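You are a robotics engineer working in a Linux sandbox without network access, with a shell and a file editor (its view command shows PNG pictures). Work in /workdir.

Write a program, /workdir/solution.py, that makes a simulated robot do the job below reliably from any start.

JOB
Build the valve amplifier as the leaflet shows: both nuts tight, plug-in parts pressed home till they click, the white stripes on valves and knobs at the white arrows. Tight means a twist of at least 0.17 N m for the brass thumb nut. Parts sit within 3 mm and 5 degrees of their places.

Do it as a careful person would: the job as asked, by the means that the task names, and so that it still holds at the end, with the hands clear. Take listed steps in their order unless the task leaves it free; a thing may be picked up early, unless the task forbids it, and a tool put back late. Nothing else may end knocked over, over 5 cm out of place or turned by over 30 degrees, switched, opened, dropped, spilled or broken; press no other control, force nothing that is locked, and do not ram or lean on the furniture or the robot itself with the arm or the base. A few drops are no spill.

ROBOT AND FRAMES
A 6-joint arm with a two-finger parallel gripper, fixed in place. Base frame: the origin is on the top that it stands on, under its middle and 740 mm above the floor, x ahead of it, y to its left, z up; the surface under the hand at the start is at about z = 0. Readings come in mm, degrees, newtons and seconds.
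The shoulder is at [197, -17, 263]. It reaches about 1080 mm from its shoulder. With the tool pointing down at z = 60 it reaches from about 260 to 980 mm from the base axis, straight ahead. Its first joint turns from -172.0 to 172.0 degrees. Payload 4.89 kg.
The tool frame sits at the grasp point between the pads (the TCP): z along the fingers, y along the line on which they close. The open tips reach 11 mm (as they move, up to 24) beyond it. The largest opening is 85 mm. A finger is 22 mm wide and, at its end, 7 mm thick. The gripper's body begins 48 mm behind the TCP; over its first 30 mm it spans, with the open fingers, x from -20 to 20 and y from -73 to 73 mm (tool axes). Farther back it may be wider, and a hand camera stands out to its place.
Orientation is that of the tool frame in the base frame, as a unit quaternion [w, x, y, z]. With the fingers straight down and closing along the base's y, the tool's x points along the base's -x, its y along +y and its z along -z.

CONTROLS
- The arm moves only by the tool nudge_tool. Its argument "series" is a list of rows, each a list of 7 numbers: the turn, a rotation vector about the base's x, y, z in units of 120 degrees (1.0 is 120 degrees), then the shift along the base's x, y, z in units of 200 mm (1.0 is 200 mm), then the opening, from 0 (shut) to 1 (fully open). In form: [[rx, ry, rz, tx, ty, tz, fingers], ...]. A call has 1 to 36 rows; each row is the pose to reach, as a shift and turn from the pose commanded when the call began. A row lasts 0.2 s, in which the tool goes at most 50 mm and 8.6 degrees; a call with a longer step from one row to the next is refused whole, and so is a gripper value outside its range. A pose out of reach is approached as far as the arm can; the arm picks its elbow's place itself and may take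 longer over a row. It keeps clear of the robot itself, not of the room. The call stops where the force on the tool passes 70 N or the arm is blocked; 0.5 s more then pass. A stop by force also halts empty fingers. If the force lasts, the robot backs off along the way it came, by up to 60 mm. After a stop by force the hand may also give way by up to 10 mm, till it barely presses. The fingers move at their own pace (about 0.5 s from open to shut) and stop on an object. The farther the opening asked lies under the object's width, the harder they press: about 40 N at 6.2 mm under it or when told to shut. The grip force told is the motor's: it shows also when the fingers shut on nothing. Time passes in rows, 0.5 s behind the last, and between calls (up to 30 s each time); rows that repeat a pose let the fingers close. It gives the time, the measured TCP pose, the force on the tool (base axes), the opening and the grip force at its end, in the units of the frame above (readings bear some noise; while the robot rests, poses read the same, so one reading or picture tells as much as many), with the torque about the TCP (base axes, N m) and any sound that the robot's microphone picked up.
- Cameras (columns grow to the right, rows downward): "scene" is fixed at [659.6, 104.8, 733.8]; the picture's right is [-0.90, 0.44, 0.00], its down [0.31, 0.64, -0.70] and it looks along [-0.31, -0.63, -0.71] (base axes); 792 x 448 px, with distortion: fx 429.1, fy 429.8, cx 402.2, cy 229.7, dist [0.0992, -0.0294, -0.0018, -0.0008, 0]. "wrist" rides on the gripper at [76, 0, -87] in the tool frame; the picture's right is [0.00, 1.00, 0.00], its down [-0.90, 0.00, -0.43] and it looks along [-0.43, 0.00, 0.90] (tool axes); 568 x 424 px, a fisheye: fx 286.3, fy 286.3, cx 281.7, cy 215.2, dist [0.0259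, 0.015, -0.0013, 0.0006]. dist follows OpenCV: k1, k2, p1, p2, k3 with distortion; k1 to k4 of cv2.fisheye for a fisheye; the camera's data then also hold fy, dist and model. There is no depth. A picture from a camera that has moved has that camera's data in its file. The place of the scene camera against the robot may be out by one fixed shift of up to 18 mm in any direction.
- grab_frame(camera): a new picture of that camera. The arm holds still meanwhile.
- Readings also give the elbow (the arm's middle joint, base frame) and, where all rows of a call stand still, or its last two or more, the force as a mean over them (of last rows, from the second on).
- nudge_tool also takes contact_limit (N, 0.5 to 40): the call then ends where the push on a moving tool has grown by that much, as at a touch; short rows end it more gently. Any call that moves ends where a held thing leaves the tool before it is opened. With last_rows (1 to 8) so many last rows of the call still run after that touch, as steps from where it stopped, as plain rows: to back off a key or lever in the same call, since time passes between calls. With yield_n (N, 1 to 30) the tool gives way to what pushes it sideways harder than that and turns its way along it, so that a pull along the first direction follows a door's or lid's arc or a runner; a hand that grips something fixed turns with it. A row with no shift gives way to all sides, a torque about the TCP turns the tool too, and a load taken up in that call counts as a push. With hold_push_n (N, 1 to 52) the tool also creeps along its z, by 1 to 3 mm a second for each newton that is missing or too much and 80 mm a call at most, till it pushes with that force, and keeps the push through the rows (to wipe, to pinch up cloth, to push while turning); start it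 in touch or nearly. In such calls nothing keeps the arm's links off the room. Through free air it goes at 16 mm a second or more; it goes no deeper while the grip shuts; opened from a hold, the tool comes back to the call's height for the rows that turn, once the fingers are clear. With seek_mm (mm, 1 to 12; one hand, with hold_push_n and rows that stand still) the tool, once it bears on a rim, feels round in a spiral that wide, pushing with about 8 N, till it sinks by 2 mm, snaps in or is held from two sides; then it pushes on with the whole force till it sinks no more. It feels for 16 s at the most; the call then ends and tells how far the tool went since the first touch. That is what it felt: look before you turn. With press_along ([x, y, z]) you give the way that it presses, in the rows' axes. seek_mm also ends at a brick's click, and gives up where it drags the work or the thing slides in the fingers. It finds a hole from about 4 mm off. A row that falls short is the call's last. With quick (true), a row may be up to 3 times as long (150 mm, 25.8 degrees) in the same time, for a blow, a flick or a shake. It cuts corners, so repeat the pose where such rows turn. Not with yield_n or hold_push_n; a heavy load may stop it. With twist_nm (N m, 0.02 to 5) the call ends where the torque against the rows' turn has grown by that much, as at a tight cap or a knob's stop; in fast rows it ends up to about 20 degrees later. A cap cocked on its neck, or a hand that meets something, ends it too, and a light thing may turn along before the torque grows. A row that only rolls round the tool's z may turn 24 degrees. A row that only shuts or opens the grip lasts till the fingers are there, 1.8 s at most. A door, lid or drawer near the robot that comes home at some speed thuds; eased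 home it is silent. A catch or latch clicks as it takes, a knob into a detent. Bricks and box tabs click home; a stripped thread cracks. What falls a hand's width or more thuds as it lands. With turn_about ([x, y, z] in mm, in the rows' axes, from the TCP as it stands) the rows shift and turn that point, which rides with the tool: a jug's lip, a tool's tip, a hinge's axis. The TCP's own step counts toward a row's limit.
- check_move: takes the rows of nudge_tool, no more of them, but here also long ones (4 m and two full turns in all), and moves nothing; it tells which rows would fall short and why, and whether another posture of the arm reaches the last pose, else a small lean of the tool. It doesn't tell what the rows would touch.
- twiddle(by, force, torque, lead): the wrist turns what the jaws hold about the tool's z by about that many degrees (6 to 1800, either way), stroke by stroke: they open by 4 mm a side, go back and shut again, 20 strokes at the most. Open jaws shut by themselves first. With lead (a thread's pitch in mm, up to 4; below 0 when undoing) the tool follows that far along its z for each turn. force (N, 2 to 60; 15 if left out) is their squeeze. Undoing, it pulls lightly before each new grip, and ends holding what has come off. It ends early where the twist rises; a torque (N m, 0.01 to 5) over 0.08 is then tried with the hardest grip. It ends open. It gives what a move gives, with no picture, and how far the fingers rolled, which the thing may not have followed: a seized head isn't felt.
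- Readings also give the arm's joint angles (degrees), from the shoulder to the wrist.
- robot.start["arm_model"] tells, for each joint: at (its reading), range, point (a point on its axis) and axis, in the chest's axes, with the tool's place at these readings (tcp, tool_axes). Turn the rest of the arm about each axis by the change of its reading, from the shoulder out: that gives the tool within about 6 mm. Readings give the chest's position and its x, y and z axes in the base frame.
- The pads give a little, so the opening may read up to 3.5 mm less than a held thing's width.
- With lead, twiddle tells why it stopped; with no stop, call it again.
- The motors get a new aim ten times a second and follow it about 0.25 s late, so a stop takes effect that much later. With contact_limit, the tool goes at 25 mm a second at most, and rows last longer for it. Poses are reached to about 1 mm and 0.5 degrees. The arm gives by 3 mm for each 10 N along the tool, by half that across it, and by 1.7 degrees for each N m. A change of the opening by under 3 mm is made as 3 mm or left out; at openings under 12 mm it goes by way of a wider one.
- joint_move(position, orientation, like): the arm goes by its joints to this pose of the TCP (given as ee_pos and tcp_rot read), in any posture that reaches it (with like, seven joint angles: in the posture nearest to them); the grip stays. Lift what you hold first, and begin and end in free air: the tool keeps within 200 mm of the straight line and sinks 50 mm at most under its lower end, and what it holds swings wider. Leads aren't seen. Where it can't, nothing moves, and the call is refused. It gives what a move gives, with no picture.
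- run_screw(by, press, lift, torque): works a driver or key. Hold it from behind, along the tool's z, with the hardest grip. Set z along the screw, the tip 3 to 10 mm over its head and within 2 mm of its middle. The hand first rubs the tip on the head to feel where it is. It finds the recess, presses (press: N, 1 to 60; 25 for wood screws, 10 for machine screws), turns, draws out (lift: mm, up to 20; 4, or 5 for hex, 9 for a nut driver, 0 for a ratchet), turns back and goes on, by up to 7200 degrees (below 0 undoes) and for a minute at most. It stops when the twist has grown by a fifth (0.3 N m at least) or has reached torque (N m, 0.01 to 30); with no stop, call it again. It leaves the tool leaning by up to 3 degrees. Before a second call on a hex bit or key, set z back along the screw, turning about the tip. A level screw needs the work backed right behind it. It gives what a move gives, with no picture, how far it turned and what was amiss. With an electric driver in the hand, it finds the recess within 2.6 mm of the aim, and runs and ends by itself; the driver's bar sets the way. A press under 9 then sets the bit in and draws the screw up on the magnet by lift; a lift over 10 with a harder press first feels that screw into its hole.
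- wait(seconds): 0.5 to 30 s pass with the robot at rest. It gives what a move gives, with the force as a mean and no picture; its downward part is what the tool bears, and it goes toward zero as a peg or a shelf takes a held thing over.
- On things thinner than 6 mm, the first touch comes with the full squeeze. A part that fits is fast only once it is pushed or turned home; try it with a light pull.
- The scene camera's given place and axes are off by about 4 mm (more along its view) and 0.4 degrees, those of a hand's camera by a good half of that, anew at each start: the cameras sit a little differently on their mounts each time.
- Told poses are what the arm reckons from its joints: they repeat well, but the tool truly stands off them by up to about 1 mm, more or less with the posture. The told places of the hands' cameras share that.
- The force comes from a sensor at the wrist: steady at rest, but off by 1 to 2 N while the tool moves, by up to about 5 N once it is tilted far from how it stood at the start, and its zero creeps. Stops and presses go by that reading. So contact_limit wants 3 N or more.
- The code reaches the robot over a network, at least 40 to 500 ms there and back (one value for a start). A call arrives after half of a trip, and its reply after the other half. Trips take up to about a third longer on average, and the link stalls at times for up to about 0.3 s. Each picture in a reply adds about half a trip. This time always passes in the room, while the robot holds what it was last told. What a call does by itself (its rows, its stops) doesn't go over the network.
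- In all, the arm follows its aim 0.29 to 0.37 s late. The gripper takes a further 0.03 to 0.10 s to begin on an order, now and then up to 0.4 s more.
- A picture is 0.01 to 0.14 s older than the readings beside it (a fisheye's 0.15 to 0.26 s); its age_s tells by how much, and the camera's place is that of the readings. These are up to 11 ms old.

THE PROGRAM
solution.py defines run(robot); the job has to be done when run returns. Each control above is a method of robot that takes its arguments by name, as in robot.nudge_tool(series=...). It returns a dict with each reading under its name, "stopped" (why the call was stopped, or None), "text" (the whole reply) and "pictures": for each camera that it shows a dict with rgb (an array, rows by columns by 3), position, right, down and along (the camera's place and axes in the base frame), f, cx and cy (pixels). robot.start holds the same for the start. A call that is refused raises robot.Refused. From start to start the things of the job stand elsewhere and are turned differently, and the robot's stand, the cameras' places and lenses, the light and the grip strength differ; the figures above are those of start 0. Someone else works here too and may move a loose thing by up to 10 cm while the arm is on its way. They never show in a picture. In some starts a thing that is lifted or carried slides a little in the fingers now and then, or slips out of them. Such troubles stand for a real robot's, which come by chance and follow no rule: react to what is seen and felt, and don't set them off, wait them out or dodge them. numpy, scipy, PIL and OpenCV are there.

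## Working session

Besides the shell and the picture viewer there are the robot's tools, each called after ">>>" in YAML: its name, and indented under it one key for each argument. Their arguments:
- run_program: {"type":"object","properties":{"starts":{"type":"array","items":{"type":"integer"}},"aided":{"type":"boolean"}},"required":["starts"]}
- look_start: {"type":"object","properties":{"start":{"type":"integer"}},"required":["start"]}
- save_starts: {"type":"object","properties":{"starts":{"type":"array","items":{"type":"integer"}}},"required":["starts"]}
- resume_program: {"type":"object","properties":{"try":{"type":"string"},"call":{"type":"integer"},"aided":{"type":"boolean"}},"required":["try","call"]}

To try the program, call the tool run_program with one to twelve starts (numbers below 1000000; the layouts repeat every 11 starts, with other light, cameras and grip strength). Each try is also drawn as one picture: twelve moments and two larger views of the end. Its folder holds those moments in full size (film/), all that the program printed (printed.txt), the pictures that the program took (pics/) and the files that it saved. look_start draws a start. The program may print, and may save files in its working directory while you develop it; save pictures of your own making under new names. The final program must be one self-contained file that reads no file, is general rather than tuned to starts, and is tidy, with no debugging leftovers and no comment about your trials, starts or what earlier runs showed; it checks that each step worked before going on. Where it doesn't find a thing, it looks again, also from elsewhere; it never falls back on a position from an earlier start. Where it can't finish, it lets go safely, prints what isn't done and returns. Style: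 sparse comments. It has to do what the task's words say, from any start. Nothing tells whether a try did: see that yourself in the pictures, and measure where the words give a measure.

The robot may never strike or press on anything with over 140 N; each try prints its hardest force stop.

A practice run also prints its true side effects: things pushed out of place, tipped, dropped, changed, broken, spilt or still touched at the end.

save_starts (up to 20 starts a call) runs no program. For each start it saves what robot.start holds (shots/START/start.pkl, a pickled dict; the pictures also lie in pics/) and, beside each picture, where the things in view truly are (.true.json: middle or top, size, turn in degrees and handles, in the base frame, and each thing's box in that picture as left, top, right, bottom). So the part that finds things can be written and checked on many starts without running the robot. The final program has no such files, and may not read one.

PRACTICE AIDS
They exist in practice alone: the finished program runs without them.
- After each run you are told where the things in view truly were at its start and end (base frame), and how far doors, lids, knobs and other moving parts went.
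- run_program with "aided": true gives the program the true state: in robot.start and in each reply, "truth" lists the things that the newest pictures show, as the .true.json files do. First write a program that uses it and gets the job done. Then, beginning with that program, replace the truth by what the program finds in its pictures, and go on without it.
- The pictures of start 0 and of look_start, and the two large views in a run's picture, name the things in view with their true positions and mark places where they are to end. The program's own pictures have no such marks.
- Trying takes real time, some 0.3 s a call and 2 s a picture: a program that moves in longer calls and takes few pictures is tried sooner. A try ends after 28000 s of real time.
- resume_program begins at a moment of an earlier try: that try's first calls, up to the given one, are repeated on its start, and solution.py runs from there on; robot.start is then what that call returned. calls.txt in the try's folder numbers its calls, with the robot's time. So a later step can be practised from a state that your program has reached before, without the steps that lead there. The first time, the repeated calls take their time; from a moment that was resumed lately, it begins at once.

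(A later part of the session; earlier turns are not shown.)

```bash
cd /workdir && ls src dev && wc -l src/* && cat mk.sh && cat src/m_job.py
```

```text
dev:
ba0.py
ba1.py
ba2.py
base.py
cal0.npy
chassis.pkl
exp.py
final_a.py
final_b.py
geo.py
kin.py
lg.sh
lib.py
m_job_v1.py
mont.py
orc.py
orc2.py
orc3.py
rep.sh
sub.py
t1.py
t2.py
t3.py
t4.py
t5.py
t6.py
x_front.py
x_fuse.py
x_nut.py
x_profile.py
x_subset.py
x_topple.py
x_turn.py
z_calib.py
z_dev.py
z_survey_test.py

src:
a_geo.py
b_kin.py
c_arm.py
d_view.py
e_chassis.py
f_kinds.py
g_colour.py
h_bench.py
i_find.py
j_measure.py
k_plan.py
m_job.py
   138 src/a_geo.py
    84 src/b_kin.py
   139 src/c_arm.py
   105 src/d_view.py
    99 src/e_chassis.py
   114 src/f_kinds.py
    39 src/g_colour.py
   163 src/h_bench.py
   260 src/i_find.py
   135 src/j_measure.py
   272 src/k_plan.py
   493 src/m_job.py
  2041 total
#!/bin/sh
cd /workdir
if [ "$1" = final ]; then cat src/[a-y]_*.py | grep -v '#dbg$' > solution.py; else cat src/[a-y]_*.py dev/z_dev.py > solution.py; fi
python3 -c "import solution" && wc -l solution.py
# ---------------------------------------------------------------- the job

PROBES = [np.zeros(3), *1.3 * heading(np.arange(0, 360, 60.0)), *2.6 * heading(np.arange(30, 390, 40.0))]
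PUSHES = (15, 20, 26, 32, 40)
NUT_TORQUE, NUT_LEAD = 0.23, 1.0
STRIPE_PLAY = 3.2


class Builder:
    def __init__(self, robot):
        self.robot, self.arm, self.bench = robot, Arm(robot), None
        self.held, self.grasp, self.chassis_in_doubt, self.sweeps = None, None, False, 0

    # ------------------------------------------------------------ looking

    def obstacles(self):
        return self.bench.obstacles() + [below(TALLEST)]

    def survey(self, chassis, count, obstacles, earlier=()):
        poses, views = survey_poses(chassis, count, obstacles, earlier), []
        self.arm.asked = 85
        while poses:
            nearest = np.argmin([norm((joints(pose) - joints(self.arm.pose)) * [2, 1, 1, 1, 1, 1]) for pose in poses])
            with suppress(Setback):
                self.arm.travel(poses.pop(nearest), obstacles)
            views.append(self.arm.look())
        return views

    def look_at(self, target, slant, distance, earlier=(), without=None, side=None):
        self.arm.asked = 85
        for _ in range(3):
            pose = viewpoint(self.arm, self.bench.obstacles(without), target, slant, distance, earlier, side)
            with suppress(Setback):
                self.arm.travel(pose, self.obstacles())
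                break
            log('look failed', pose.p, self.arm.stopped)  #dbg
            self.arm.failed.append(pose)
        return self.arm.look()

    def sight(self, view, without=None):
        sight = Sight(view, self.bench)
        sight.claim([part for part in self.bench.parts + self.bench.fitted if part is not without])
        return sight

    def get_bearings(self):
        """Finds the chassis, the things round it and the parts."""
        arm, views = self.arm, [View(self.robot.start['pictures']['scene'])]
        arm.line(Frame([*arm.pose.p[:2], max(345, arm.pose.p[2])], arm.pose.R))
        guess = spot_chassis(views + [arm.look()])
        for attempt in range(3):
            guess = guess or Frame(arm.pose.p * [1, 1, 0])
            aisle = Box(Frame(SHOULDER, turn(Z, bearing(guess.p - SHOULDER))), (-260, -300, -3000), (norm(guess.p - SHOULDER), 300, 3000))
            views = self.survey(guess, 14, [below(275), Walls(aisle, Drum(guess, 500, -3000, 3000))], views if attempt else ())
            chassis = find_chassis(views, guess, calibrate=True)
            if chassis and norm(chassis.p - guess.p) < 120:
                break
            guess = chassis or spot_chassis(views)
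        if chassis is None:
            raise Setback('no chassis in sight')
        self.bench = Bench(chassis, views)
        log('table', self.bench.table.local(SHOULDER), self.bench.table.local(chassis.p), self.bench.foam and self.bench.foam.p, bool(self.bench.leaflet), self.bench.tone)  #dbg
        self.take_stock(views, BY_PLAINNESS)
        self.measure_chassis(views)

    def take_stock(self, views, kinds):
        """Finds these kinds in the views; while some are missing it looks closely at the foam, then wider over the table."""
        bench = self.bench
        for stage in range(4):
            if stage > 1:
                views = views + self.survey(bench.chassis, 7, bench.obstacles() + [below(200)], views)
            if stage != 1:
                take_stock(bench, [Sight(view, bench) for view in views], kinds)
            elif bench.foam and any(kind.nest and bench.lacks(kind) for kind in kinds):
                self.hunt([kind for kind in kinds if kind.nest], bench.foam.p)
            log('stock', stage, len(bench.parts), *[show(part) for part in bench.parts])  #dbg
            if not any(map(bench.lacks, kinds)):
                break

    def measure_chassis(self, overview=()):
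        bench, views = self.bench, []
        for slant, distance in ((18, 165), (18, 165), (18, 165), (18, 165), (40, 190), (40, 190))[:6 if overview else 3]:
            views.append(self.look_at(bench.chassis.world([0, -5, 70]), slant, distance, views))
        chassis, share = fit_chassis(bench.chassis, [*views, *overview], (4, 2, 1.5), bool(overview), bench.covers())
        log('chassis', chassis.p, bearing(chassis.R[:, 0]), share, View.mount)  #dbg
        if (share or 0) < SOME_RIMS:
            chassis = find_chassis(self.survey(bench.chassis, 8, bench.obstacles() + [below(220)]), bench.chassis, fitted=bench.fitted)
            if chassis is None:
                raise Setback('the chassis is not where it was')
        bench.move_chassis(chassis)
        self.chassis_in_doubt = (share or 0) < SOME_RIMS

    def hunt(self, kinds, near):
        """Looks for missing parts round a place."""
        bench, views = self.bench, []
        for _ in range(3):
            views.append(self.look_at(near * [1, 1, 0], 28, 310, views))
        take_stock(bench, [Sight(view, bench) for view in views], kinds, near, 210)
        log('hunt', near, *[show(part) for part in bench.parts if part.kind in kinds])  #dbg

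    def study(self, part):
        """The part as it shows from close by, or None where it isn't there."""
        views, sights, seen = [], [], part
        for count in range(1, 7):
            slant = 46 if seen.kind.domed and seen.kind.stripe and seen.upright else 27
            views.append(self.look_at(seen.middle, slant, 190, views, without=part))
            sights.append(self.sight(views[-1], part))
            if count == 1:
                continue
            seen = reconsider(seen, self.bench, sights)
            plain = [rating(seen, [sight]) > LIKELY - 0.3 for sight in sights]
            log('study', show(seen), [round(float(rating(seen, [sight])), 1) for sight in sights])  #dbg
            sights = [sight for sight, good in zip(sights, plain) if good]
            if count - len(sights) > 1:
                return None
            if plain[-1] and len(sights) >= (2 if seen.upright else 3):
                if not (seen.kind.stripe and seen.upright):
                    break
                seen.stripe = find_stripe(seen, [sight.view for sight in sights])
                log('stripe', None if seen.stripe is None else bearing(seen.stripe))  #dbg
                if seen.stripe is not None:
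                    break
        return seen

    def sweep(self, kind):
        """Searches the whole table for a part; the second time it charts everything anew."""
        self.sweeps += 1
        views = self.survey(self.bench.chassis, 14, self.bench.obstacles() + [below(200)])
        if self.sweeps == 2:
            self.bench.chart(views)
        self.take_stock(views, BY_PLAINNESS if self.sweeps == 2 else [kind])

    def locate(self, kind):
        bench = self.bench
        for _ in range(12):
            if not bench.loose(kind):
                if self.sweeps == 3:
                    break
                self.sweep(kind)
                continue
            part = min(bench.loose(kind), key=lambda part: norm(part.middle - self.arm.pose.p) + 500 * (not part.upright) + 900 * part.attempts)
            seen = self.study(part) if part.attempts < 5 else None
            bench.parts.remove(part)
            if seen is None:
                bench.ghosts.append(part)
                self.hunt([kind], part.middle)
                continue
            seen.attempts = part.attempts + 1
            bench.parts.append(seen)
            if seen.kind is kind:
                return seen
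        raise Setback(f'no {kind.name} in sight')

    # ------------------------------------------------------------ handling

    def plan(self, part, seat, staged):
        """A grasp that the arm can reach, if there is one, the place to bring the part to, and whether that is its seat."""
        arm, bench = self.arm, self.bench
        for _ in range(14):
            ready = part.upright and (part.stripe is not None or not part.kind.stripe)
            straight = plan_direct(arm, bench, part, seat) if ready else (np.inf, None, None)
            aside = plan_staging(arm, bench, part, ways_down(part)) if straight[0] > 5 + 10 * staged else (np.inf, None, None)
            direct = straight[0] < aside[0] + 4
            _, grasp, place = straight if direct else aside
            if grasp is None:
                break
            log('plan', direct, _, grasp.rows, grasp.gap, place.p, joints(part.frame @ grasp.tools), joints(place @ grasp.tools))  #dbg
            if arm.reaches(approach(part.frame @ grasp.tools, grasp, bench.skyline(part.middle)), self.obstacles()):
                return grasp, place, direct
            arm.failed += [part.frame @ grasp.tools] * 2
        return None, None, False

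    def reach_for(self, part, grasp):
        arm = self.arm
        over, near, _ = approach(part.frame @ grasp.tools, grasp, self.bench.skyline(part.middle))
        arm.asked = grasp.opening
        arm.travel(over, self.obstacles())
        self.grasp = grasp
        arm.descend(near)

    def close_round(self, part):
        arm, grasp = self.arm, self.grasp
        _, near, tool = approach(part.frame @ grasp.tools, grasp, 0)
        arm.settle(near)
        if arm.feel(tool, 6, 5) > 2.5:
            arm.failed.append(tool)
            raise Setback('the fingers met something')
        arm.settle(tool)
        arm.grip(grasp.width - 3 if part.kind is RING else 0)
        log('grip', arm.opening, arm.force, arm.pose.p - tool.p, DEV['gf'])  #dbg

    def take_hold(self, part):
        arm = self.arm
        self.close_round(part)
        if not self.grips():
            arm.failed.append(arm.pose)
            raise Setback(f'the grip on the {part.kind.name} is wrong')
        held = part.moved(arm.pose.inverse())
        held = held.moved(Frame([0, 0, 0], swing(held.axis, unit(held.axis * [1, 0, 1]))))
        held.foot[1] = 0
        self.held, arm.load = held, load_balls(held)

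    def confirm(self, part):
        """Sees from between the fingers that the part is still there, and corrects its place."""
        view, hull = self.arm.look(), part.hull()
        sight = self.sight(view, part)
        log('shown', sight.shows(hull, view.project(hull)).mean())  #dbg
        if sight.shows(hull, view.project(hull)).mean() < 0.25:
            return
        seen, _ = trace(part, [view], SLIDE / 2, (3, 1.5))
        log('near', show(seen), seen.foot - part.foot, rating(seen, [sight]), _)  #dbg
        if rating(seen, [sight]) < LIKELY - 0.8:
            raise Setback(f'the {part.kind.name} has been moved')
        to_eye = unit(view.eye.p - part.middle)
        shift, depthwise = seen.foot - part.foot, unit(to_eye * [1, 1, 0])
        part.foot += shift - depthwise * (shift @ depthwise) * np.interp(between(to_eye, Z), [35, 55], [0, 1])

    def pick(self, part, grasp):
        arm, bench = self.arm, self.bench
        self.reach_for(part, grasp)
        self.confirm(part)
        self.take_hold(part)
        bench.parts.remove(part)
        bench.ghosts.clear()
        arm.line(arm.pose.shifted(20 * Z), 6, rest=0)
        self.check_hold()
        arm.line(lifted(arm.pose, bench.skyline(part.middle), arm.load), 25)
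        self.check_hold()

    def draw_out(self, part):
        """Slides a part away from what it lies against."""
        arm = self.arm
        _, grasp, lump, shift = plan_drawing(arm, self.bench, part)
        if grasp is None:
            raise Setback(f'no way to take the {part.kind.name}')
        log('draw', _, grasp.rows, grasp.width, grasp.gap, shift)  #dbg
        self.reach_for(lump, grasp)
        self.close_round(lump)
        start = arm.pose
        if arm.opening < 2:
            arm.failed.append(start)
            raise Setback(f'the fingers missed the {part.kind.name}')
        arm.line(start.shifted(3 * Z), rest=0)
        arm.feel(start.shifted(3 * Z + shift), 10, 6)
        arm.feel(arm.pose.shifted(-(start.p[2] + 10) * Z), 3.5, 2)
        log('drawn', arm.pose.p - start.p, arm.opening)  #dbg
        part.foot += arm.pose.p - start.p
        self.let_go()

    def grips(self):
        return abs(self.arm.opening - self.grasp.width) < (1.8 if self.grasp.kind is RING else 3.2)

    def check_hold(self):
        if not self.grips():
            raise Setback(f'the {self.held.kind.name} slipped out')

    def tool_for(self, place):
        """The tool pose that puts the held part at that frame."""
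        wanted = place @ self.grasp.tools
        R = swing(wanted.R @ self.held.axis, place.axis) @ wanted.R
        if self.held.stripe is not None and place.axis[2] > 0.99 and place.p[2] > 30:
            R = turn(Z, bearing(place.R[:, 0]) - bearing(R @ self.held.stripe)) @ R
        return Frame(place.p - R @ self.held.foot, R)

    def carry(self, place, gap):
        self.arm.travel(lifted(self.tool_for(place).shifted(gap * Z), self.bench.skyline(place.p), self.arm.load), self.obstacles())
        self.check_hold()

    def lower(self, place, gap):
        """Brings the held part down to that gap above a place, and sees how it sits in the fingers."""
        arm, tool = self.arm, self.tool_for(place).shifted(gap * Z)
        arm.descend(tool)
        self.check_hold()
        view = arm.look()
        before = self.held  #dbg
        self.held = trace_held(self.held, view)
        log('hold', show(before.moved(view.tool)), 'change', view.tool.R @ (self.held.foot - before.foot), None if before.stripe is None else (round(bearing(view.tool.R @ before.stripe), 1), round(bearing(view.tool.R @ self.held.stripe), 1)))  #dbg
        return view

    def let_go(self):
        arm, grasp = self.arm, self.grasp
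        arm.relax()
        self.held = arm.load = self.grasp = None
        arm.grip(grasp.opening)
        over, near, _ = approach(arm.pose, grasp, self.bench.skyline(arm.pose.p))
        arm.line(near, 12, rest=0)
        arm.line(over, 25)

    def set_down(self, place):
        self.carry(place, 18)
        self.lower(place, 18)
        self.arm.feel(self.tool_for(place).shifted(-10 * Z), 3.5, 2)
        log('set down', (self.arm.pose.p - self.tool_for(place).p)[2], self.arm.force)  #dbg
        self.check_hold()
        self.bench.parts.append(Part(self.held.kind, place.p, place.axis))
        self.let_go()

    def sighted_chassis(self, view):
        """The chassis by what is known and by this view, which is believed where they differ plainly."""
        bench = self.bench
        seen, share = fit_chassis(bench.chassis, [view], (4, 2, 1.5), covers=bench.covers() + self.held.moved(view.tool).solids())
        off = norm(seen.world(SOCKETS) - bench.chassis.world(SOCKETS)).mean()
        log('local', view.tool.R.T @ (seen.p - bench.chassis.p), off, share)  #dbg
        if share is not None and share < SOME_RIMS - 0.05:
            self.chassis_in_doubt = True
            raise Setback('the chassis has been moved')
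        if (share or 0) < PLAIN_RIMS:
            return bench.chassis
        if off > 1.2:
            self.chassis_in_doubt = True
            return seen
        return Frame((seen.p + bench.chassis.p) / 2, turn(Z, bearing(seen.R[:, 0] + bench.chassis.R[:, 0])))

    def left(self, seat):
        """How far the held part still is above its seat."""
        log('  at', self.arm.pose.p - self.tool_for(seat).p, self.arm.force, self.arm.heard, 'STOP' * bool(self.arm.stopped))  #dbg
        self.check_hold()
        return (self.arm.pose.p - self.tool_for(seat).p)[2]

    def clicked(self):
        return self.arm.heard.rfind('snap') > self.arm.heard.rfind('pop')

    def insert(self, seat):
        arm, kind, spot = self.arm, self.held.kind, self.bench.chassis.inverse() @ seat
        gap = kind.mouth + 12
        self.carry(seat, gap)
        seat = self.sighted_chassis(arm.look()) @ spot
        seat = self.sighted_chassis(self.lower(seat, gap)) @ spot
        arm.heard = ''
        self.enter(seat)
        (self.tighten if kind is NUT else self.press_in_line if kind.stripe else self.press)(seat)
        log('IN', kind.name, (arm.pose.p - self.tool_for(seat).p)[2], arm.heard)  #dbg
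        self.bench.fitted.append(Part(kind, self.bench.chassis.world(spot.p)))
        self.let_go()
        if kind.stripe and kind.domed:
            self.check_stripe(seat)

    def enter(self, seat):
        """Feels the held part into its hole or onto its post."""
        arm, kind, goal = self.arm, self.held.kind, self.tool_for(seat)
        for probe in PROBES:
            above = goal.shifted(probe + (kind.mouth + 4) * Z)
            arm.line(above, 6)
            arm.settle(above)
            arm.feel(goal.shifted(probe - 2 * Z), 4, 3)
            if kind is NUT:
                return
            if self.left(seat) > 1.5:
                arm.feel(goal.shifted(probe - 4 * Z), 10, 2)
            if self.left(seat) < 0.62 * kind.mouth:
                return
            self.chassis_in_doubt = True
            arm.relax()
            arm.line(arm.pose.shifted(3 * Z), rest=0)
        raise Setback(f'the {kind.name} does not go in')

    def press(self, seat):
        """Presses no harder than it takes, since the pads would slide."""
        arm, kind = self.arm, self.held.kind
        for force in [push for push in PUSHES if push > kind.clicks] if kind.clicks else [18]:
            if self.clicked() if kind.clicks else self.left(seat) < 2:
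                break
            arm.relax()
            arm.feel(arm.pose.shifted(-(self.left(seat) + 2 + 0.5 * force) * Z), force, 1.5)
            log('  pressed', force, arm.heard)  #dbg
        if not (self.clicked() if kind.clicks else self.left(seat) < 3.5):
            raise Setback(f'the {kind.name} does not go home')

    def press_in_line(self, seat, play=STRIPE_PLAY):
        """Turns the stripe to the arrow and presses. A valve that has clicked turns only once it is drawn up again."""
        arm, kind = self.arm, self.held.kind
        for _ in range(5):
            arm.relax()
            view = arm.look()
            part = self.held.moved(view.tool)
            part.foot[2] = max(part.foot[2], seat.p[2])
            part.stripe = held_stripe(part, view)
            self.held, error = part.moved(view.tool.inverse()), wrap(bearing(seat.R[:, 0]) - bearing(part.stripe))
            log('  error', error, show(part), self.clicked())  #dbg
            if self.clicked() and abs(error) < (play if kind.domed else 0.75 * play):
                return
            if self.clicked() and kind.domed:
                arm.line(arm.pose.shifted(12 * Z), 2)
            if abs(error) > 1:
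                arm.line(Frame(part.foot, turn(Z, error)) @ Frame(-part.foot) @ arm.pose, rest=2)
            self.press(seat)
        print(f'The stripe on a {kind.name} may be off its arrow.')

    def check_stripe(self, seat):
        """Looks at the valve just fitted from the side of its arrow, and seats it again if its stripe is off."""
        bench, arrow = self.bench, seat.R[:, 0]
        for _ in range(3):
            valve = Part(bench.fitted[-1].kind, seat.p)
            valve.stripe = find_stripe(valve, [self.look_at(seat.p + 22 * Z, 42, 175, without=bench.fitted[-1], side=arrow)])
            log('front', None if valve.stripe is None else wrap(bearing(valve.stripe) - bearing(arrow)), bearing(arrow), show(valve), wrap(bearing((self.arm.pose @ CAMERA).p - seat.p) - bearing(arrow)))  #dbg
            if valve.stripe is None or between(valve.stripe, arrow) < STRIPE_PLAY:
                return
            grasp = plan_direct(self.arm, bench, valve, seat)[1]
            if grasp is None:
                break
            self.reach_for(valve, grasp)
            self.take_hold(valve)
            fitted = bench.fitted.pop()
            self.press_in_line(seat, 0.6 * STRIPE_PLAY)
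            bench.fitted.append(fitted)
            self.let_go()
        print(f'The stripe on a {valve.kind.name} may be off its arrow.')

    def tighten(self, seat):
        arm, rolled = self.arm, 0
        if abs(self.left(seat) - NUT.mouth) > 4:
            raise Setback('the thumb nut does not meet its stud')
        for _ in range(5):
            rolled += arm.order('twiddle', by=1800, lead=NUT_LEAD, torque=NUT_TORQUE, force=15)['fingers rolled']
            log('twiddle', rolled, arm.pose.p, arm.opening, arm.stopped)  #dbg
            if arm.stopped or rolled > 9 * 360:
                break
        if 'torque' not in (arm.stopped or '') or rolled < 3 * 360:
            arm.order('twiddle', by=-360 - min(rolled, 720), lead=-NUT_LEAD, force=40)
            arm.grip(0)
            raise Setback('the thumb nut does not run down its stud')

    def recover(self):
        """Gets the hand empty and clear after a setback."""
        arm, held = self.arm, self.held
        if held and self.grips():
            with suppress(Setback):
                arm.relax()
                if arm.feel(arm.pose.shifted(15 * Z), 12) < 4:
                    arm.line(lifted(arm.pose, self.bench.skyline(arm.pose.p), arm.load), 12)
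                    self.check_hold()
                    place = plan_aside(arm, self.bench, None, self.grasp, free_spots(self.bench, None))[1]
                    if place:
                        self.set_down(place)
        held, where = self.held, arm.pose.p
        if self.grasp:
            self.let_go()
        if held:
            self.hunt([held.kind], where)

    def fit(self, kind, spot):
        bench, staged, count, self.sweeps = self.bench, 0, len(self.bench.fitted), 0
        for _ in range(20):
            try:
                if self.chassis_in_doubt:
                    self.measure_chassis()
                part = self.locate(kind)
                grasp, place, direct = self.plan(part, bench.chassis @ Frame(spot, turn(Z, -90.0)), staged)
                if grasp is None:
                    self.draw_out(part)
                    continue
                self.pick(part, grasp)
                (self.insert if direct else self.set_down)(place)
                staged += 1
            except Setback as setback:
                log('SETBACK', setback, '|', self.arm.stopped, self.arm.pose.p)  #dbg
                print(f'Trying again: {setback}.')
                with suppress(Setback):
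                    self.recover()
            if len(bench.fitted) > count:
                view = self.arm.look()  #dbg
                seen, share = trace(bench.fitted[-1], [view], np.array([0.3, 0.3, 3, 0.1, 0.1, 0.1]), (4, 2))  #dbg
                stripe = find_stripe(bench.fitted[-1], [view]) if kind.stripe else None  #dbg
                log('after', show(seen), seen.foot - bench.fitted[-1].foot, share, None if stripe is None else wrap(bearing(stripe) - bearing(-bench.chassis.R[:, 1])), 'want y', bearing(bench.chassis.R[:, 0]) - 90)  #dbg
                return
        raise Setback(f'the {kind.name} could not be fitted')

    def build(self):
        self.get_bearings()
        for kind in STEPS:
            for spot in kind.seats:
                self.fit(kind, spot)

    def stand_clear(self):
        arm = self.arm
        with suppress(Setback):
            if self.grasp:
                self.let_go()
            arm.asked = 85
            if self.bench:
                arm.travel(viewpoint(arm, self.bench.obstacles(), self.bench.chassis.world([0, 0, 70]), 25, 330), self.obstacles())

    def undone(self):
        fitted = [part.kind for part in self.bench.fitted] if self.bench else []
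        return [kind.name for kind in STEPS for _ in kind.seats[fitted.count(kind):]]


def run(robot):
    builder = Builder(robot)
    try:
        builder.build()
    except Setback as setback:
        print(f'Stopped: {setback}. Not fitted: {", ".join(builder.undone())}.')
    builder.stand_clear()
```

```bash
cd /workdir && cat src/c_arm.py && cat src/f_kinds.py
```

```text
# ---------------------------------------------------------------- moving

class Setback(Exception):
    """A step didn't work; it may be tried again."""


class Arm:
    def __init__(self, robot):
        self.robot, self.asked, self.load, self.heard, self.failed = robot, 85.0, None, '', []
        self.note(robot.start)

    def note(self, reading):
        w, x, y, z = reading['tcp_rot']
        self.pose = Frame(reading['ee_pos'], Rotation.from_quat([x, y, z, w]).as_matrix())
        self.opening, self.force = reading['opening'], np.array(reading['contact_force'], float)
        self.stopped = reading['stopped']
        self.heard += str(reading.get('heard') or '')

    def order(self, control, **arguments):
        try:
            reading = getattr(self.robot, control)(**arguments)
        except self.robot.Refused as refusal:
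            raise Setback(f'a move was refused ({refusal})') from refusal
        self.note(reading)
        return reading

    def send(self, turns, shifts, **options):
        rows = np.column_stack([np.divide(turns, 120), np.divide(shifts, 200), np.full(len(turns), self.asked / 85)])
        self.order('nudge_tool', series=rows.tolist(), **options)

    def line(self, goal, step=45, rest=1, **options):
        way, twist = goal.p - self.pose.p, rotvec(goal.R @ self.pose.R.T)
        n = int(np.clip(np.ceil(max(norm(way) / step, norm(twist) / 8)), 1, 36 - rest))
        share = np.minimum(np.arange(1, n + 1 + rest) / n, 1)[:, None]
        self.send(twist * share, way * share, **options)

    def arrive(self, goal, within=5):
        if norm(self.pose.p - goal.p) > within:
            self.failed.append(goal)
            raise Setback(f'the arm fell short ({self.stopped or "out of reach"})')

    def settle(self, goal):
        for _ in range(2):
            if norm(goal.p - self.pose.p) > 0.3 or norm(rotvec(goal.R @ self.pose.R.T)) > 0.4:
                self.line(goal)

    def feel(self, goal, force, step=4):
        """Moves toward the goal till it meets that force; gives the distance left."""
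        way = unit(goal.p - self.pose.p)
        self.line(goal, step, contact_limit=force)
        return (goal.p - self.pose.p) @ way

    def descend(self, goal):
        self.feel(goal, 12, 12)
        self.arrive(goal)

    def relax(self):
        if norm(self.force) > 5:
            self.line(self.pose.shifted(self.force * [0.1, 0.1, 0.3]))

    def grip(self, opening):
        self.asked = float(np.clip(opening, 0, 85))
        self.line(self.pose, rest=2)

    def route(self, goal, obstacles):
        """Poses, one a row, from here to the goal by way of raised poses where the direct way is too tight."""
        ends = [joints(self.pose), joints(goal)]
        opening = self.asked if self.load is None else self.opening

        def room(poses):
            return clearance(poses, opening, obstacles, self.load)

        def raised(q, pose, height):
            out = heading(q[0])
            straight = Frame([*pose.p[:2], max(height, pose.p[2])], pose.R)
            reach = np.clip(dot(pose.p - SHOULDER, out), 430, 760)
            level = Frame((SHOULDER + reach * out + 134 * np.cross(Z, out)) * [1, 1, 0] + height * Z, downward(q[0] + 180 - q[5]))
            return [joints(f) for f in (straight, level) if room(f[None]).min() > 0]

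        vias = [[[]] + [[q] for height in (240, 330, 430) for q in raised(end, pose, height)] for end, pose in zip(ends, (self.pose, goal))]
        ways = [np.array([ends[0], *a, *b, ends[1]]) for a in vias[0] for b in vias[1]]
        ways.sort(key=lambda way: norm(np.diff(skeleton(way)[0].p, axis=0)).sum() + 20 * len(way))
        at_ends = room(skeleton(np.array(ends))[0])
        best = (-np.inf, None)
        for way in ways:
            poses = skeleton(np.concatenate([self.spread(a, b) for a, b in zip(way, way[1:])]))[0]
            wanted = np.minimum(*[at_ends[:, i, None] - 4 + 0.15 * norm(poses.p - end.p) for i, end in enumerate((self.pose, goal))])
            spare = (room(poses) - np.minimum(wanted, [[18], [5], [18]])).min()
            best = max(best, (spare, poses), key=lambda entry: entry[0])
            if spare >= 0:
                break
        if best[0] < -12:
            self.failed.append(goal)
            raise Setback('no free way for the arm')
        return best[1]

    @staticmethod
    def spread(a, b):
        poses = skeleton(np.linspace(a, b, 41))[0]
        cost = np.maximum(norm(np.diff(poses.p, axis=0)) / 42, norm(rotvec(poses.R[1:] @ np.swapaxes(poses.R[:-1], 1, 2))) / 7.8)
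        run = np.r_[0, np.cumsum(cost + 1e-6)]
        share = np.interp(np.linspace(0, run[-1], int(np.ceil(run[-1])) + 1)[1:], run, np.linspace(0, 1, 41))
        return a + (b - a) * share[:, None]

    def travel(self, goal, obstacles):
        poses, done = self.route(goal, obstacles), 0
        while done < len(poses.p):
            left = len(poses.p) - done
            rows = list(range(done, done + (left if left <= 21 else 18)))
            done = rows[-1] + 1
            part = poses[rows + rows[-1:]]
            self.send(rotvec(part.R @ self.pose.R.T), part.p - self.pose.p)
            self.arrive(part[-1], 6)

    def reaches(self, poses, obstacles):
        """Asks whether the arm could travel to the first of these poses and go on through the others."""
        try:
            way = self.route(poses[0], obstacles)
        except Setback:
            return False
        poses = [way[i] for i in range(0, len(way.p), 1 + len(way.p) // 24)] + poses
        turns = [np.zeros(3)]
        for pose in poses:
            short = rotvec(pose.R @ self.pose.R.T)
            turns.append(min((short, short - 360 * unit(short)), key=lambda twist: norm(twist - turns[-1])))
        rows = [[*twist / 120, *(pose.p - self.pose.p) / 200, self.asked / 85] for twist, pose in zip(turns[1:], poses)]
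        with suppress(self.robot.Refused):
            return 'would fall short' not in self.robot.check_move(series=rows)['text']
        return True

    def shunned(self, poses):
        """How often a move to about these poses has failed."""
        return sum(((norm(poses.p - pose.p) < 40) * (0.35 * (poses.axis @ pose.axis > 0.993) + 0.65 * (dot(poses.R, pose.R).sum(-1) > 2.94))
                    for pose in self.failed), np.zeros(len(poses.p)))

    def look(self):
        return View(self.robot.grab_frame(camera='wrist')['pictures']['wrist'], self.pose, self.opening)


# ---------------------------------------------------------------- the parts

class Kind:
    """A round part, measured from its foot up.

    drums: (radius, low, high, colour), the last one perhaps domed. rims, stripe: circles (radius, height) that show as
    edges, and that the white stripe crosses. seats: places of the foot on the chassis. mouth: how far above its seat it
    first meets the chassis. tips: height of the fingertips on it. nest: height of the foot in the foam. clicks: the push
    at which it clicks home, if it does.
    """

    def __init__(self, name, drums, rims, seats, mouth, tips, face=(), domed=False, stripe=(), nest=None, clicks=0):
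        self.name, self.drums, self.face, self.domed, self.stripe, self.nest = name, drums, face, domed, stripe, nest
        self.rims, self.seats, self.mouth, self.tips, self.clicks = np.array(rims, float), np.array(seats, float), mouth, tips, clicks
        self.radius = max(drum[0] for drum in drums)
        self.length = drums[-1][2] + domed * drums[-1][0]
        self.width = 2 * max(r for r, _, high, _ in drums if high > tips)
        rims = [(r, z) for r, low, high, _ in drums for z in (low, high)] + [(0, self.length)]
        self.corners = np.array([(side * r, z) for r, z in rims for side in (-1, 1)])
        self.balance = np.average([(low + high) / 2 for _, low, high, _ in drums], weights=[r * r * (high - low) for r, low, high, _ in drums])
        self.tipping = np.degrees(np.arctan2(drums[0][0], self.balance))
        self.skin = self.shown = None

    def within(self, points, margin):
        r, z = np.hypot(points[..., 0], points[..., 1]), points[..., 2]
        inside = np.any([(r < radius - margin) & (z > low + margin) & (z < high - margin) for radius, low, high, _ in self.drums], 0)
        radius, _, high, _ = self.drums[-1]
        return inside | self.domed & (np.hypot(r, z - high) < radius - margin)

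    def hidden(self, points, eye):
        return self.within(points + unit(eye - points) * np.arange(1.0, 80, 1.5)[:, None, None], 0.25).any(0)

    def prepare(self):
        """For views from every 6 degrees off the axis: points spread over what shows, their colours, and which edges show."""
        self.skin, self.shown = [], []
        steps = np.linspace(-1, 1, 61)
        for angle in np.radians(np.arange(0.5, 181, 6)):
            sight, across = np.array([np.sin(angle), 0, np.cos(angle)]), np.array([np.cos(angle), 0, -np.sin(angle)])
            a, b = grid(steps * (self.radius * abs(sight[2]) + self.length / 2 * abs(sight[0])), steps[::2] * self.radius)
            depth = np.arange(1, -1, -0.01)[:, None, None] * np.hypot(self.length / 2, self.radius)
            path = self.length / 2 * Z + a[:, None] * across + b[:, None] * Y + depth * sight
            inside = self.within(path, 0)
            points = path[inside.argmax(0), np.arange(len(a))][inside.any(0)]
            colours = np.full(len(points), self.drums[-1][3])
            for _, low, high, colour in self.drums:
                colours[(points[:, 2] >= low) & (points[:, 2] <= high)] = colour
            for radius, colour in self.face:
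                on_face = (points[:, 2] > self.length - 0.8) | (points[:, 2] < 0.8) & (colour != STEEL)
                colours[on_face & (norm(points[:, :2]) < radius)] = colour
            keep = np.nonzero(colours != OPEN)[0]
            keep = keep[(np.arange(96) * 0.618034 % 1 * len(keep)).astype(int)]
            self.skin.append((points[keep], colours[keep]))
            eye = self.length / 2 * Z + 220 * sight
            points, _, real = self.outline(eye[None])
            self.shown.append(real[0] & ~self.hidden(points[0], eye))
        self.skin, self.shown = [np.array(column) for column in zip(*self.skin)], np.array(self.shown)

    def outline(self, eyes, count=24):
        """Edge points and their tangents in the part's frame, for eyes in its x-z plane."""
        ring = heading((np.arange(count) + 0.5) * 360 / count)
        points = [np.broadcast_to(r * ring + z * Z, (len(eyes), count, 3)) for r, z in self.rims]
        tangents = [np.broadcast_to(np.cross(Z, ring), (len(eyes), count, 3))] * len(points)
        for radius, low, high, colour in self.drums:
            if high - low > 10 and colour != OPEN:
                heights = np.arange(low + 2, high - 1, 96 / count)[:, None] * Z
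                angle = np.degrees(np.arccos(np.minimum(radius / np.maximum(eyes[:, :1], 1e-3), 1)))
                points += [radius * heading(side * angle) + heights for side in (1, -1)]
                tangents += [np.broadcast_to(Z, points[-1].shape)] * 2
        real = [np.broadcast_to(eyes[:, :1] > 2 * self.radius if t.ndim and t[0, 0, 2] else True, t.shape[:2]) for t in tangents]
        if self.domed:
            radius, _, high, _ = self.drums[-1]
            sight = unit(eyes - high * Z)[:, None]
            spokes = ring[:, :1] * np.cross(Y, sight) + ring[:, 1:2] * Y
            points.append(high * Z + radius * (spokes + sight * radius / norm(eyes - high * Z)[:, None, None]))
            tangents.append(np.cross(sight, spokes))
            real.append(spokes[..., 2] > -0.2)
        return [np.concatenate(column, 1) for column in (points, tangents, real)]


OPEN, TABLE, SHADE, FOAM, BLACK, GLASS, STEEL, ORANGE, BAND, BRASS, RED, BLUE, GREEN, RUST, WHITE = range(-1, 14)

TRANSFORMER = Kind('ring transformer', [(28, 0, 7.5, ORANGE), (28, 7.5, 20.4, BAND), (28, 20.4, 28, ORANGE)],
                   [(28, 28), (28, 20.4), (28, 7.5), (28, 0)], [(105, 50, 58), (-105, 50, 58)], 45, 6, face=[(9, OPEN)])
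PLATE = Kind('clamp plate', [(22.2, 0, 1.6, STEEL), (10.6, 1.6, 11, STEEL)], [(22.2, 1.5), (11, 11), (3.1, 11), (3.1, 0)],
             [(105, 50, 86), (-105, 50, 86)], 17, 3.4, face=[(3, BLACK)])
NUT = Kind('thumb nut', [(6.8, 0, 3.8, BRASS), (12.5, 3.8, 14, BRASS)], [(12.6, 14), (12.3, 3.8), (2.9, 14), (2.9, 0)],
           [(105, 50, 97), (-105, 50, 97)], 6, 4, face=[(3, OPEN)])
FUSE = Kind('fuse carrier', [(3.5, 0, 14.5, STEEL), (7.9, 14.5, 27.8, GREEN)], [(7.9, 27.8), (7.7, 14.5), (3.5, 0)],
            [(0, 64, 59.5)], 14.5, 16.5, nest=4, clicks=12)
CAPACITOR = Kind('capacitor', [(12.4, 0, 45, BLUE)], [(12.4, 45.2), (10.3, 45.2), (12.1, 0.3)], [(43, 58, 58), (-43, 58, 58)], 12, 21,
                 face=[(10.3, STEEL)], clicks=16)
RECTIFIER = Kind('rectifier', [(9, 0, 14, OPEN), (16, 14, 32, RUST), (14.4, 32, 90, GLASS)], [(15.9, 14.3), (16, 32)],
                 [(0, 0, 59)], 14, 62, domed=True, stripe=[(16.6, 18), (16.6, 22), (16.6, 26)], nest=6, clicks=22)
POWER = Kind('power valve', [(9, 0, 14, OPEN), (16, 14, 32, BLACK), (14.3, 32, 78, GLASS)], [(15.9, 14.3), (16, 32)],
             [(72, -10, 59), (-72, -10, 59)], 14, 54, domed=True, stripe=RECTIFIER.stripe, nest=6, clicks=22)
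DRIVER = Kind('driver valve', [(5, 0, 7, OPEN), (10.4, 7, 46.6, GLASS)], [(10.4, 7.5)], [(40, -62, 60), (-40, -62, 60)], 7, 27,
              domed=True, nest=13, clicks=19)
RING = Kind('damper ring', [(15.5, 0, 12, RED)], [(15.5, 12), (11.1, 12), (15.4, 0.2), (11.1, 0)],
            [(40, -62, 67), (-40, -62, 67)], 50, 2, face=[(11, OPEN)])
KNOB = Kind('knob', [(13.9, 0, 18, BLACK)], [(13.9, 17.8), (13.9, 0), (3.2, 0)], [(115, -60, 61), (-115, -60, 61)], 13, 4.5,
            stripe=[(7, 18), (9.5, 18), (12, 18)], clicks=18)
TWO_WAY = (TRANSFORMER, RING)
STEPS = [TRANSFORMER, PLATE, NUT, FUSE, CAPACITOR, RECTIFIER, POWER, DRIVER, RING, KNOB]


def facing(kind, feet, axes, eye):
    """Frames of parts with their x toward the eye, the eye in them, and the index of that view."""
    height = dot(eye - feet, axes)
    side = eye - feet - height[:, None] * axes + 1e-3
    u = unit(side)
    index = np.round(np.degrees(np.arctan2(norm(side), height - kind.length / 2)) / 6).astype(int)
    return Frame(feet, np.stack([u, np.cross(axes, u), axes], -1)), np.c_[norm(side), 0 * height, height], index
```

```bash
cd /workdir && ./mk.sh final && cmp solution.py dev/final_b.py; ls; ls -d tries/029* 2>/dev/null | head -20; cat /tmp/s6.py; cat /tmp/s7.py; cat dev/x_fuse.py; cat dev/z_dev.py
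```

```text
2008 solution.py
dev
mk.sh
pics
runs
shots
solution.py
src
start0
exec(open('/workdir/dev/lib.py').read())
run,a,b=sys.argv[1],int(sys.argv[2]),int(sys.argv[3])
D=picviews(run); L={int(l.split()[0]):l.split()[1:] for l in open(f'/workdir/runs/{run}/calls.txt')}
prev=0
for c in sorted(D):
    if a<c<b:
        v=fileview(D[c]); print(c,L[c][0],''.join(L[k][2][0] for k in range(prev+1,c)),v.tool.p.round(1),v.tool.axis.round(2),round(bearing(v.tool.R[:,0])))
    prev=c
exec(open('/workdir/dev/lib.py').read())
D=picviews(sys.argv[1]); ims=[]
for c in map(int,sys.argv[2:]):
    c=min(k for k in D if k>=c); ims.append(label((255*(fileview(D[c]).rgb/255)**0.7).astype(np.uint8),c))
ims+=[0*ims[0]]*(-len(ims)%3)
cv2.imwrite('/tmp/w.png',np.vstack([np.hstack(ims[i:i+3]) for i in range(0,len(ims),3)])[...,::-1])

def _run(robot):
    arm = Arm(robot); arm.asked = 0
    goal0 = arm.pose.shifted(-18.5 * Z); side = unit(goal0.R[:, 0] * [1, 1, 0]); across = np.cross(Z, side)
    foot = np.array([*(goal0.p + 24 * goal0.axis - 2 * side)[:2], 59.5])
    def tell(*what):
        d = arm.pose.p - goal0.p
        log(*what, np.array([d @ side, d @ across, d[2]]), np.array([arm.force @ side, arm.force @ across, arm.force[2]]), arm.opening, arm.heard, 'STOP' * bool(arm.stopped))
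    for dx, dy, tilt in ((0, 0, 0), (0.8, 0, 0), (-0.8, 0, 0), (0, 0.8, 0), (0, -0.8, 0), (0, 0, 3), (0, 0, -3)):
        goal = (Frame(foot, turn(across, float(tilt))) @ Frame(-foot) @ goal0).shifted(dx * side + dy * across)
        arm.heard = ''
        arm.line(goal.shifted(18.5 * Z), 6); arm.settle(goal.shifted(18.5 * Z)); tell('---', dx, dy, tilt)
        for z in (8, 3, -1):
            arm.line(goal.shifted(z * Z), 2, rest=3); tell(z)
            if arm.heard: break
        arm.line(goal.shifted(22 * Z), 3, rest=1); tell('out')


import json, traceback, time, pickle
np.set_printoptions(suppress=True, precision=2, linewidth=200)
DEV = dict(clock=0, truth=None, n=0, looks=[], calls=0, sb=0)
def log(*a):
    DEV['sb'] += a[0] == 'SETBACK' if isinstance(a[0], str) else 0
    print(f"{DEV['clock']:.0f}s #{DEV['calls']}", *[f'{x:.2f}' if isinstance(x, (float, np.floating)) else x for x in a], file=open('log.txt', 'a'))
def show(p):
    s = f"<{p.kind.name[:5]} {p.middle.round(1)} s{p.score:.1f}" + ('' if p.upright else f' ax{p.axis.round(2)}')
    T = [t for t in DEV['truth'] or [] if p.kind.name.split()[0][:5] in t['name'] and (p.kind is not TRANSFORMER or 'transf' in t['name'])]
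    if T:
        t = min(T, key=lambda t: norm(p.middle - t['centre'])); d = t['centre'] - p.middle
        if norm(d) < 25: s += f" T{d.round(1)}" + (f" y{t['yaw'] - 90:.0f}" if p.kind.stripe else '') + (f" t{t['tilt']}" if t['tilt'] else '')
    return s + '>'
class Spy:
    def __init__(s, r): s.r = r; s.start = r.start; s.Refused = r.Refused
    def __getattr__(s, n):
        def f(**k):
            assert DEV['calls'] < 1150 and DEV['sb'] < 9, 'dev cap'
            d = getattr(s.r, n)(**k); DEV['calls'] += 1
            DEV['clock'] = d.get('clock', DEV['clock']); DEV['gf'] = d.get('gripper_force')
            if n == 'grab_frame':
                DEV['truth'] = d.get('truth')
                DEV['looks'].append(dict(call=DEV['calls'], p=d.get('ee_pos'), q=d.get('tcp_rot'), o=d.get('opening'), truth=d.get('truth'), mount=View.mount.tolist(), last=DEV.get('last')))
            elif 'ee_pos' in d: DEV['last'] = (d['ee_pos'], d['tcp_rot'], d['opening'])
            if n == 'check_move' and 'would fall short' in d['text']: log('check:', d['text'][:200])
            if d.get('heard') and d['heard'] != 'snap': log('HEARD', d['heard'])
            return d
        return f
_run = run
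def run(robot):
    DEV['truth'] = robot.start.get('truth')
    try: _run(Spy(robot))
    except Exception: log(traceback.format_exc()); print('CRASH')
    json.dump(DEV['looks'], open('looks.json', 'w'), default=lambda x: np.asarray(x).tolist())
    log('END cpu', time.process_time())
```

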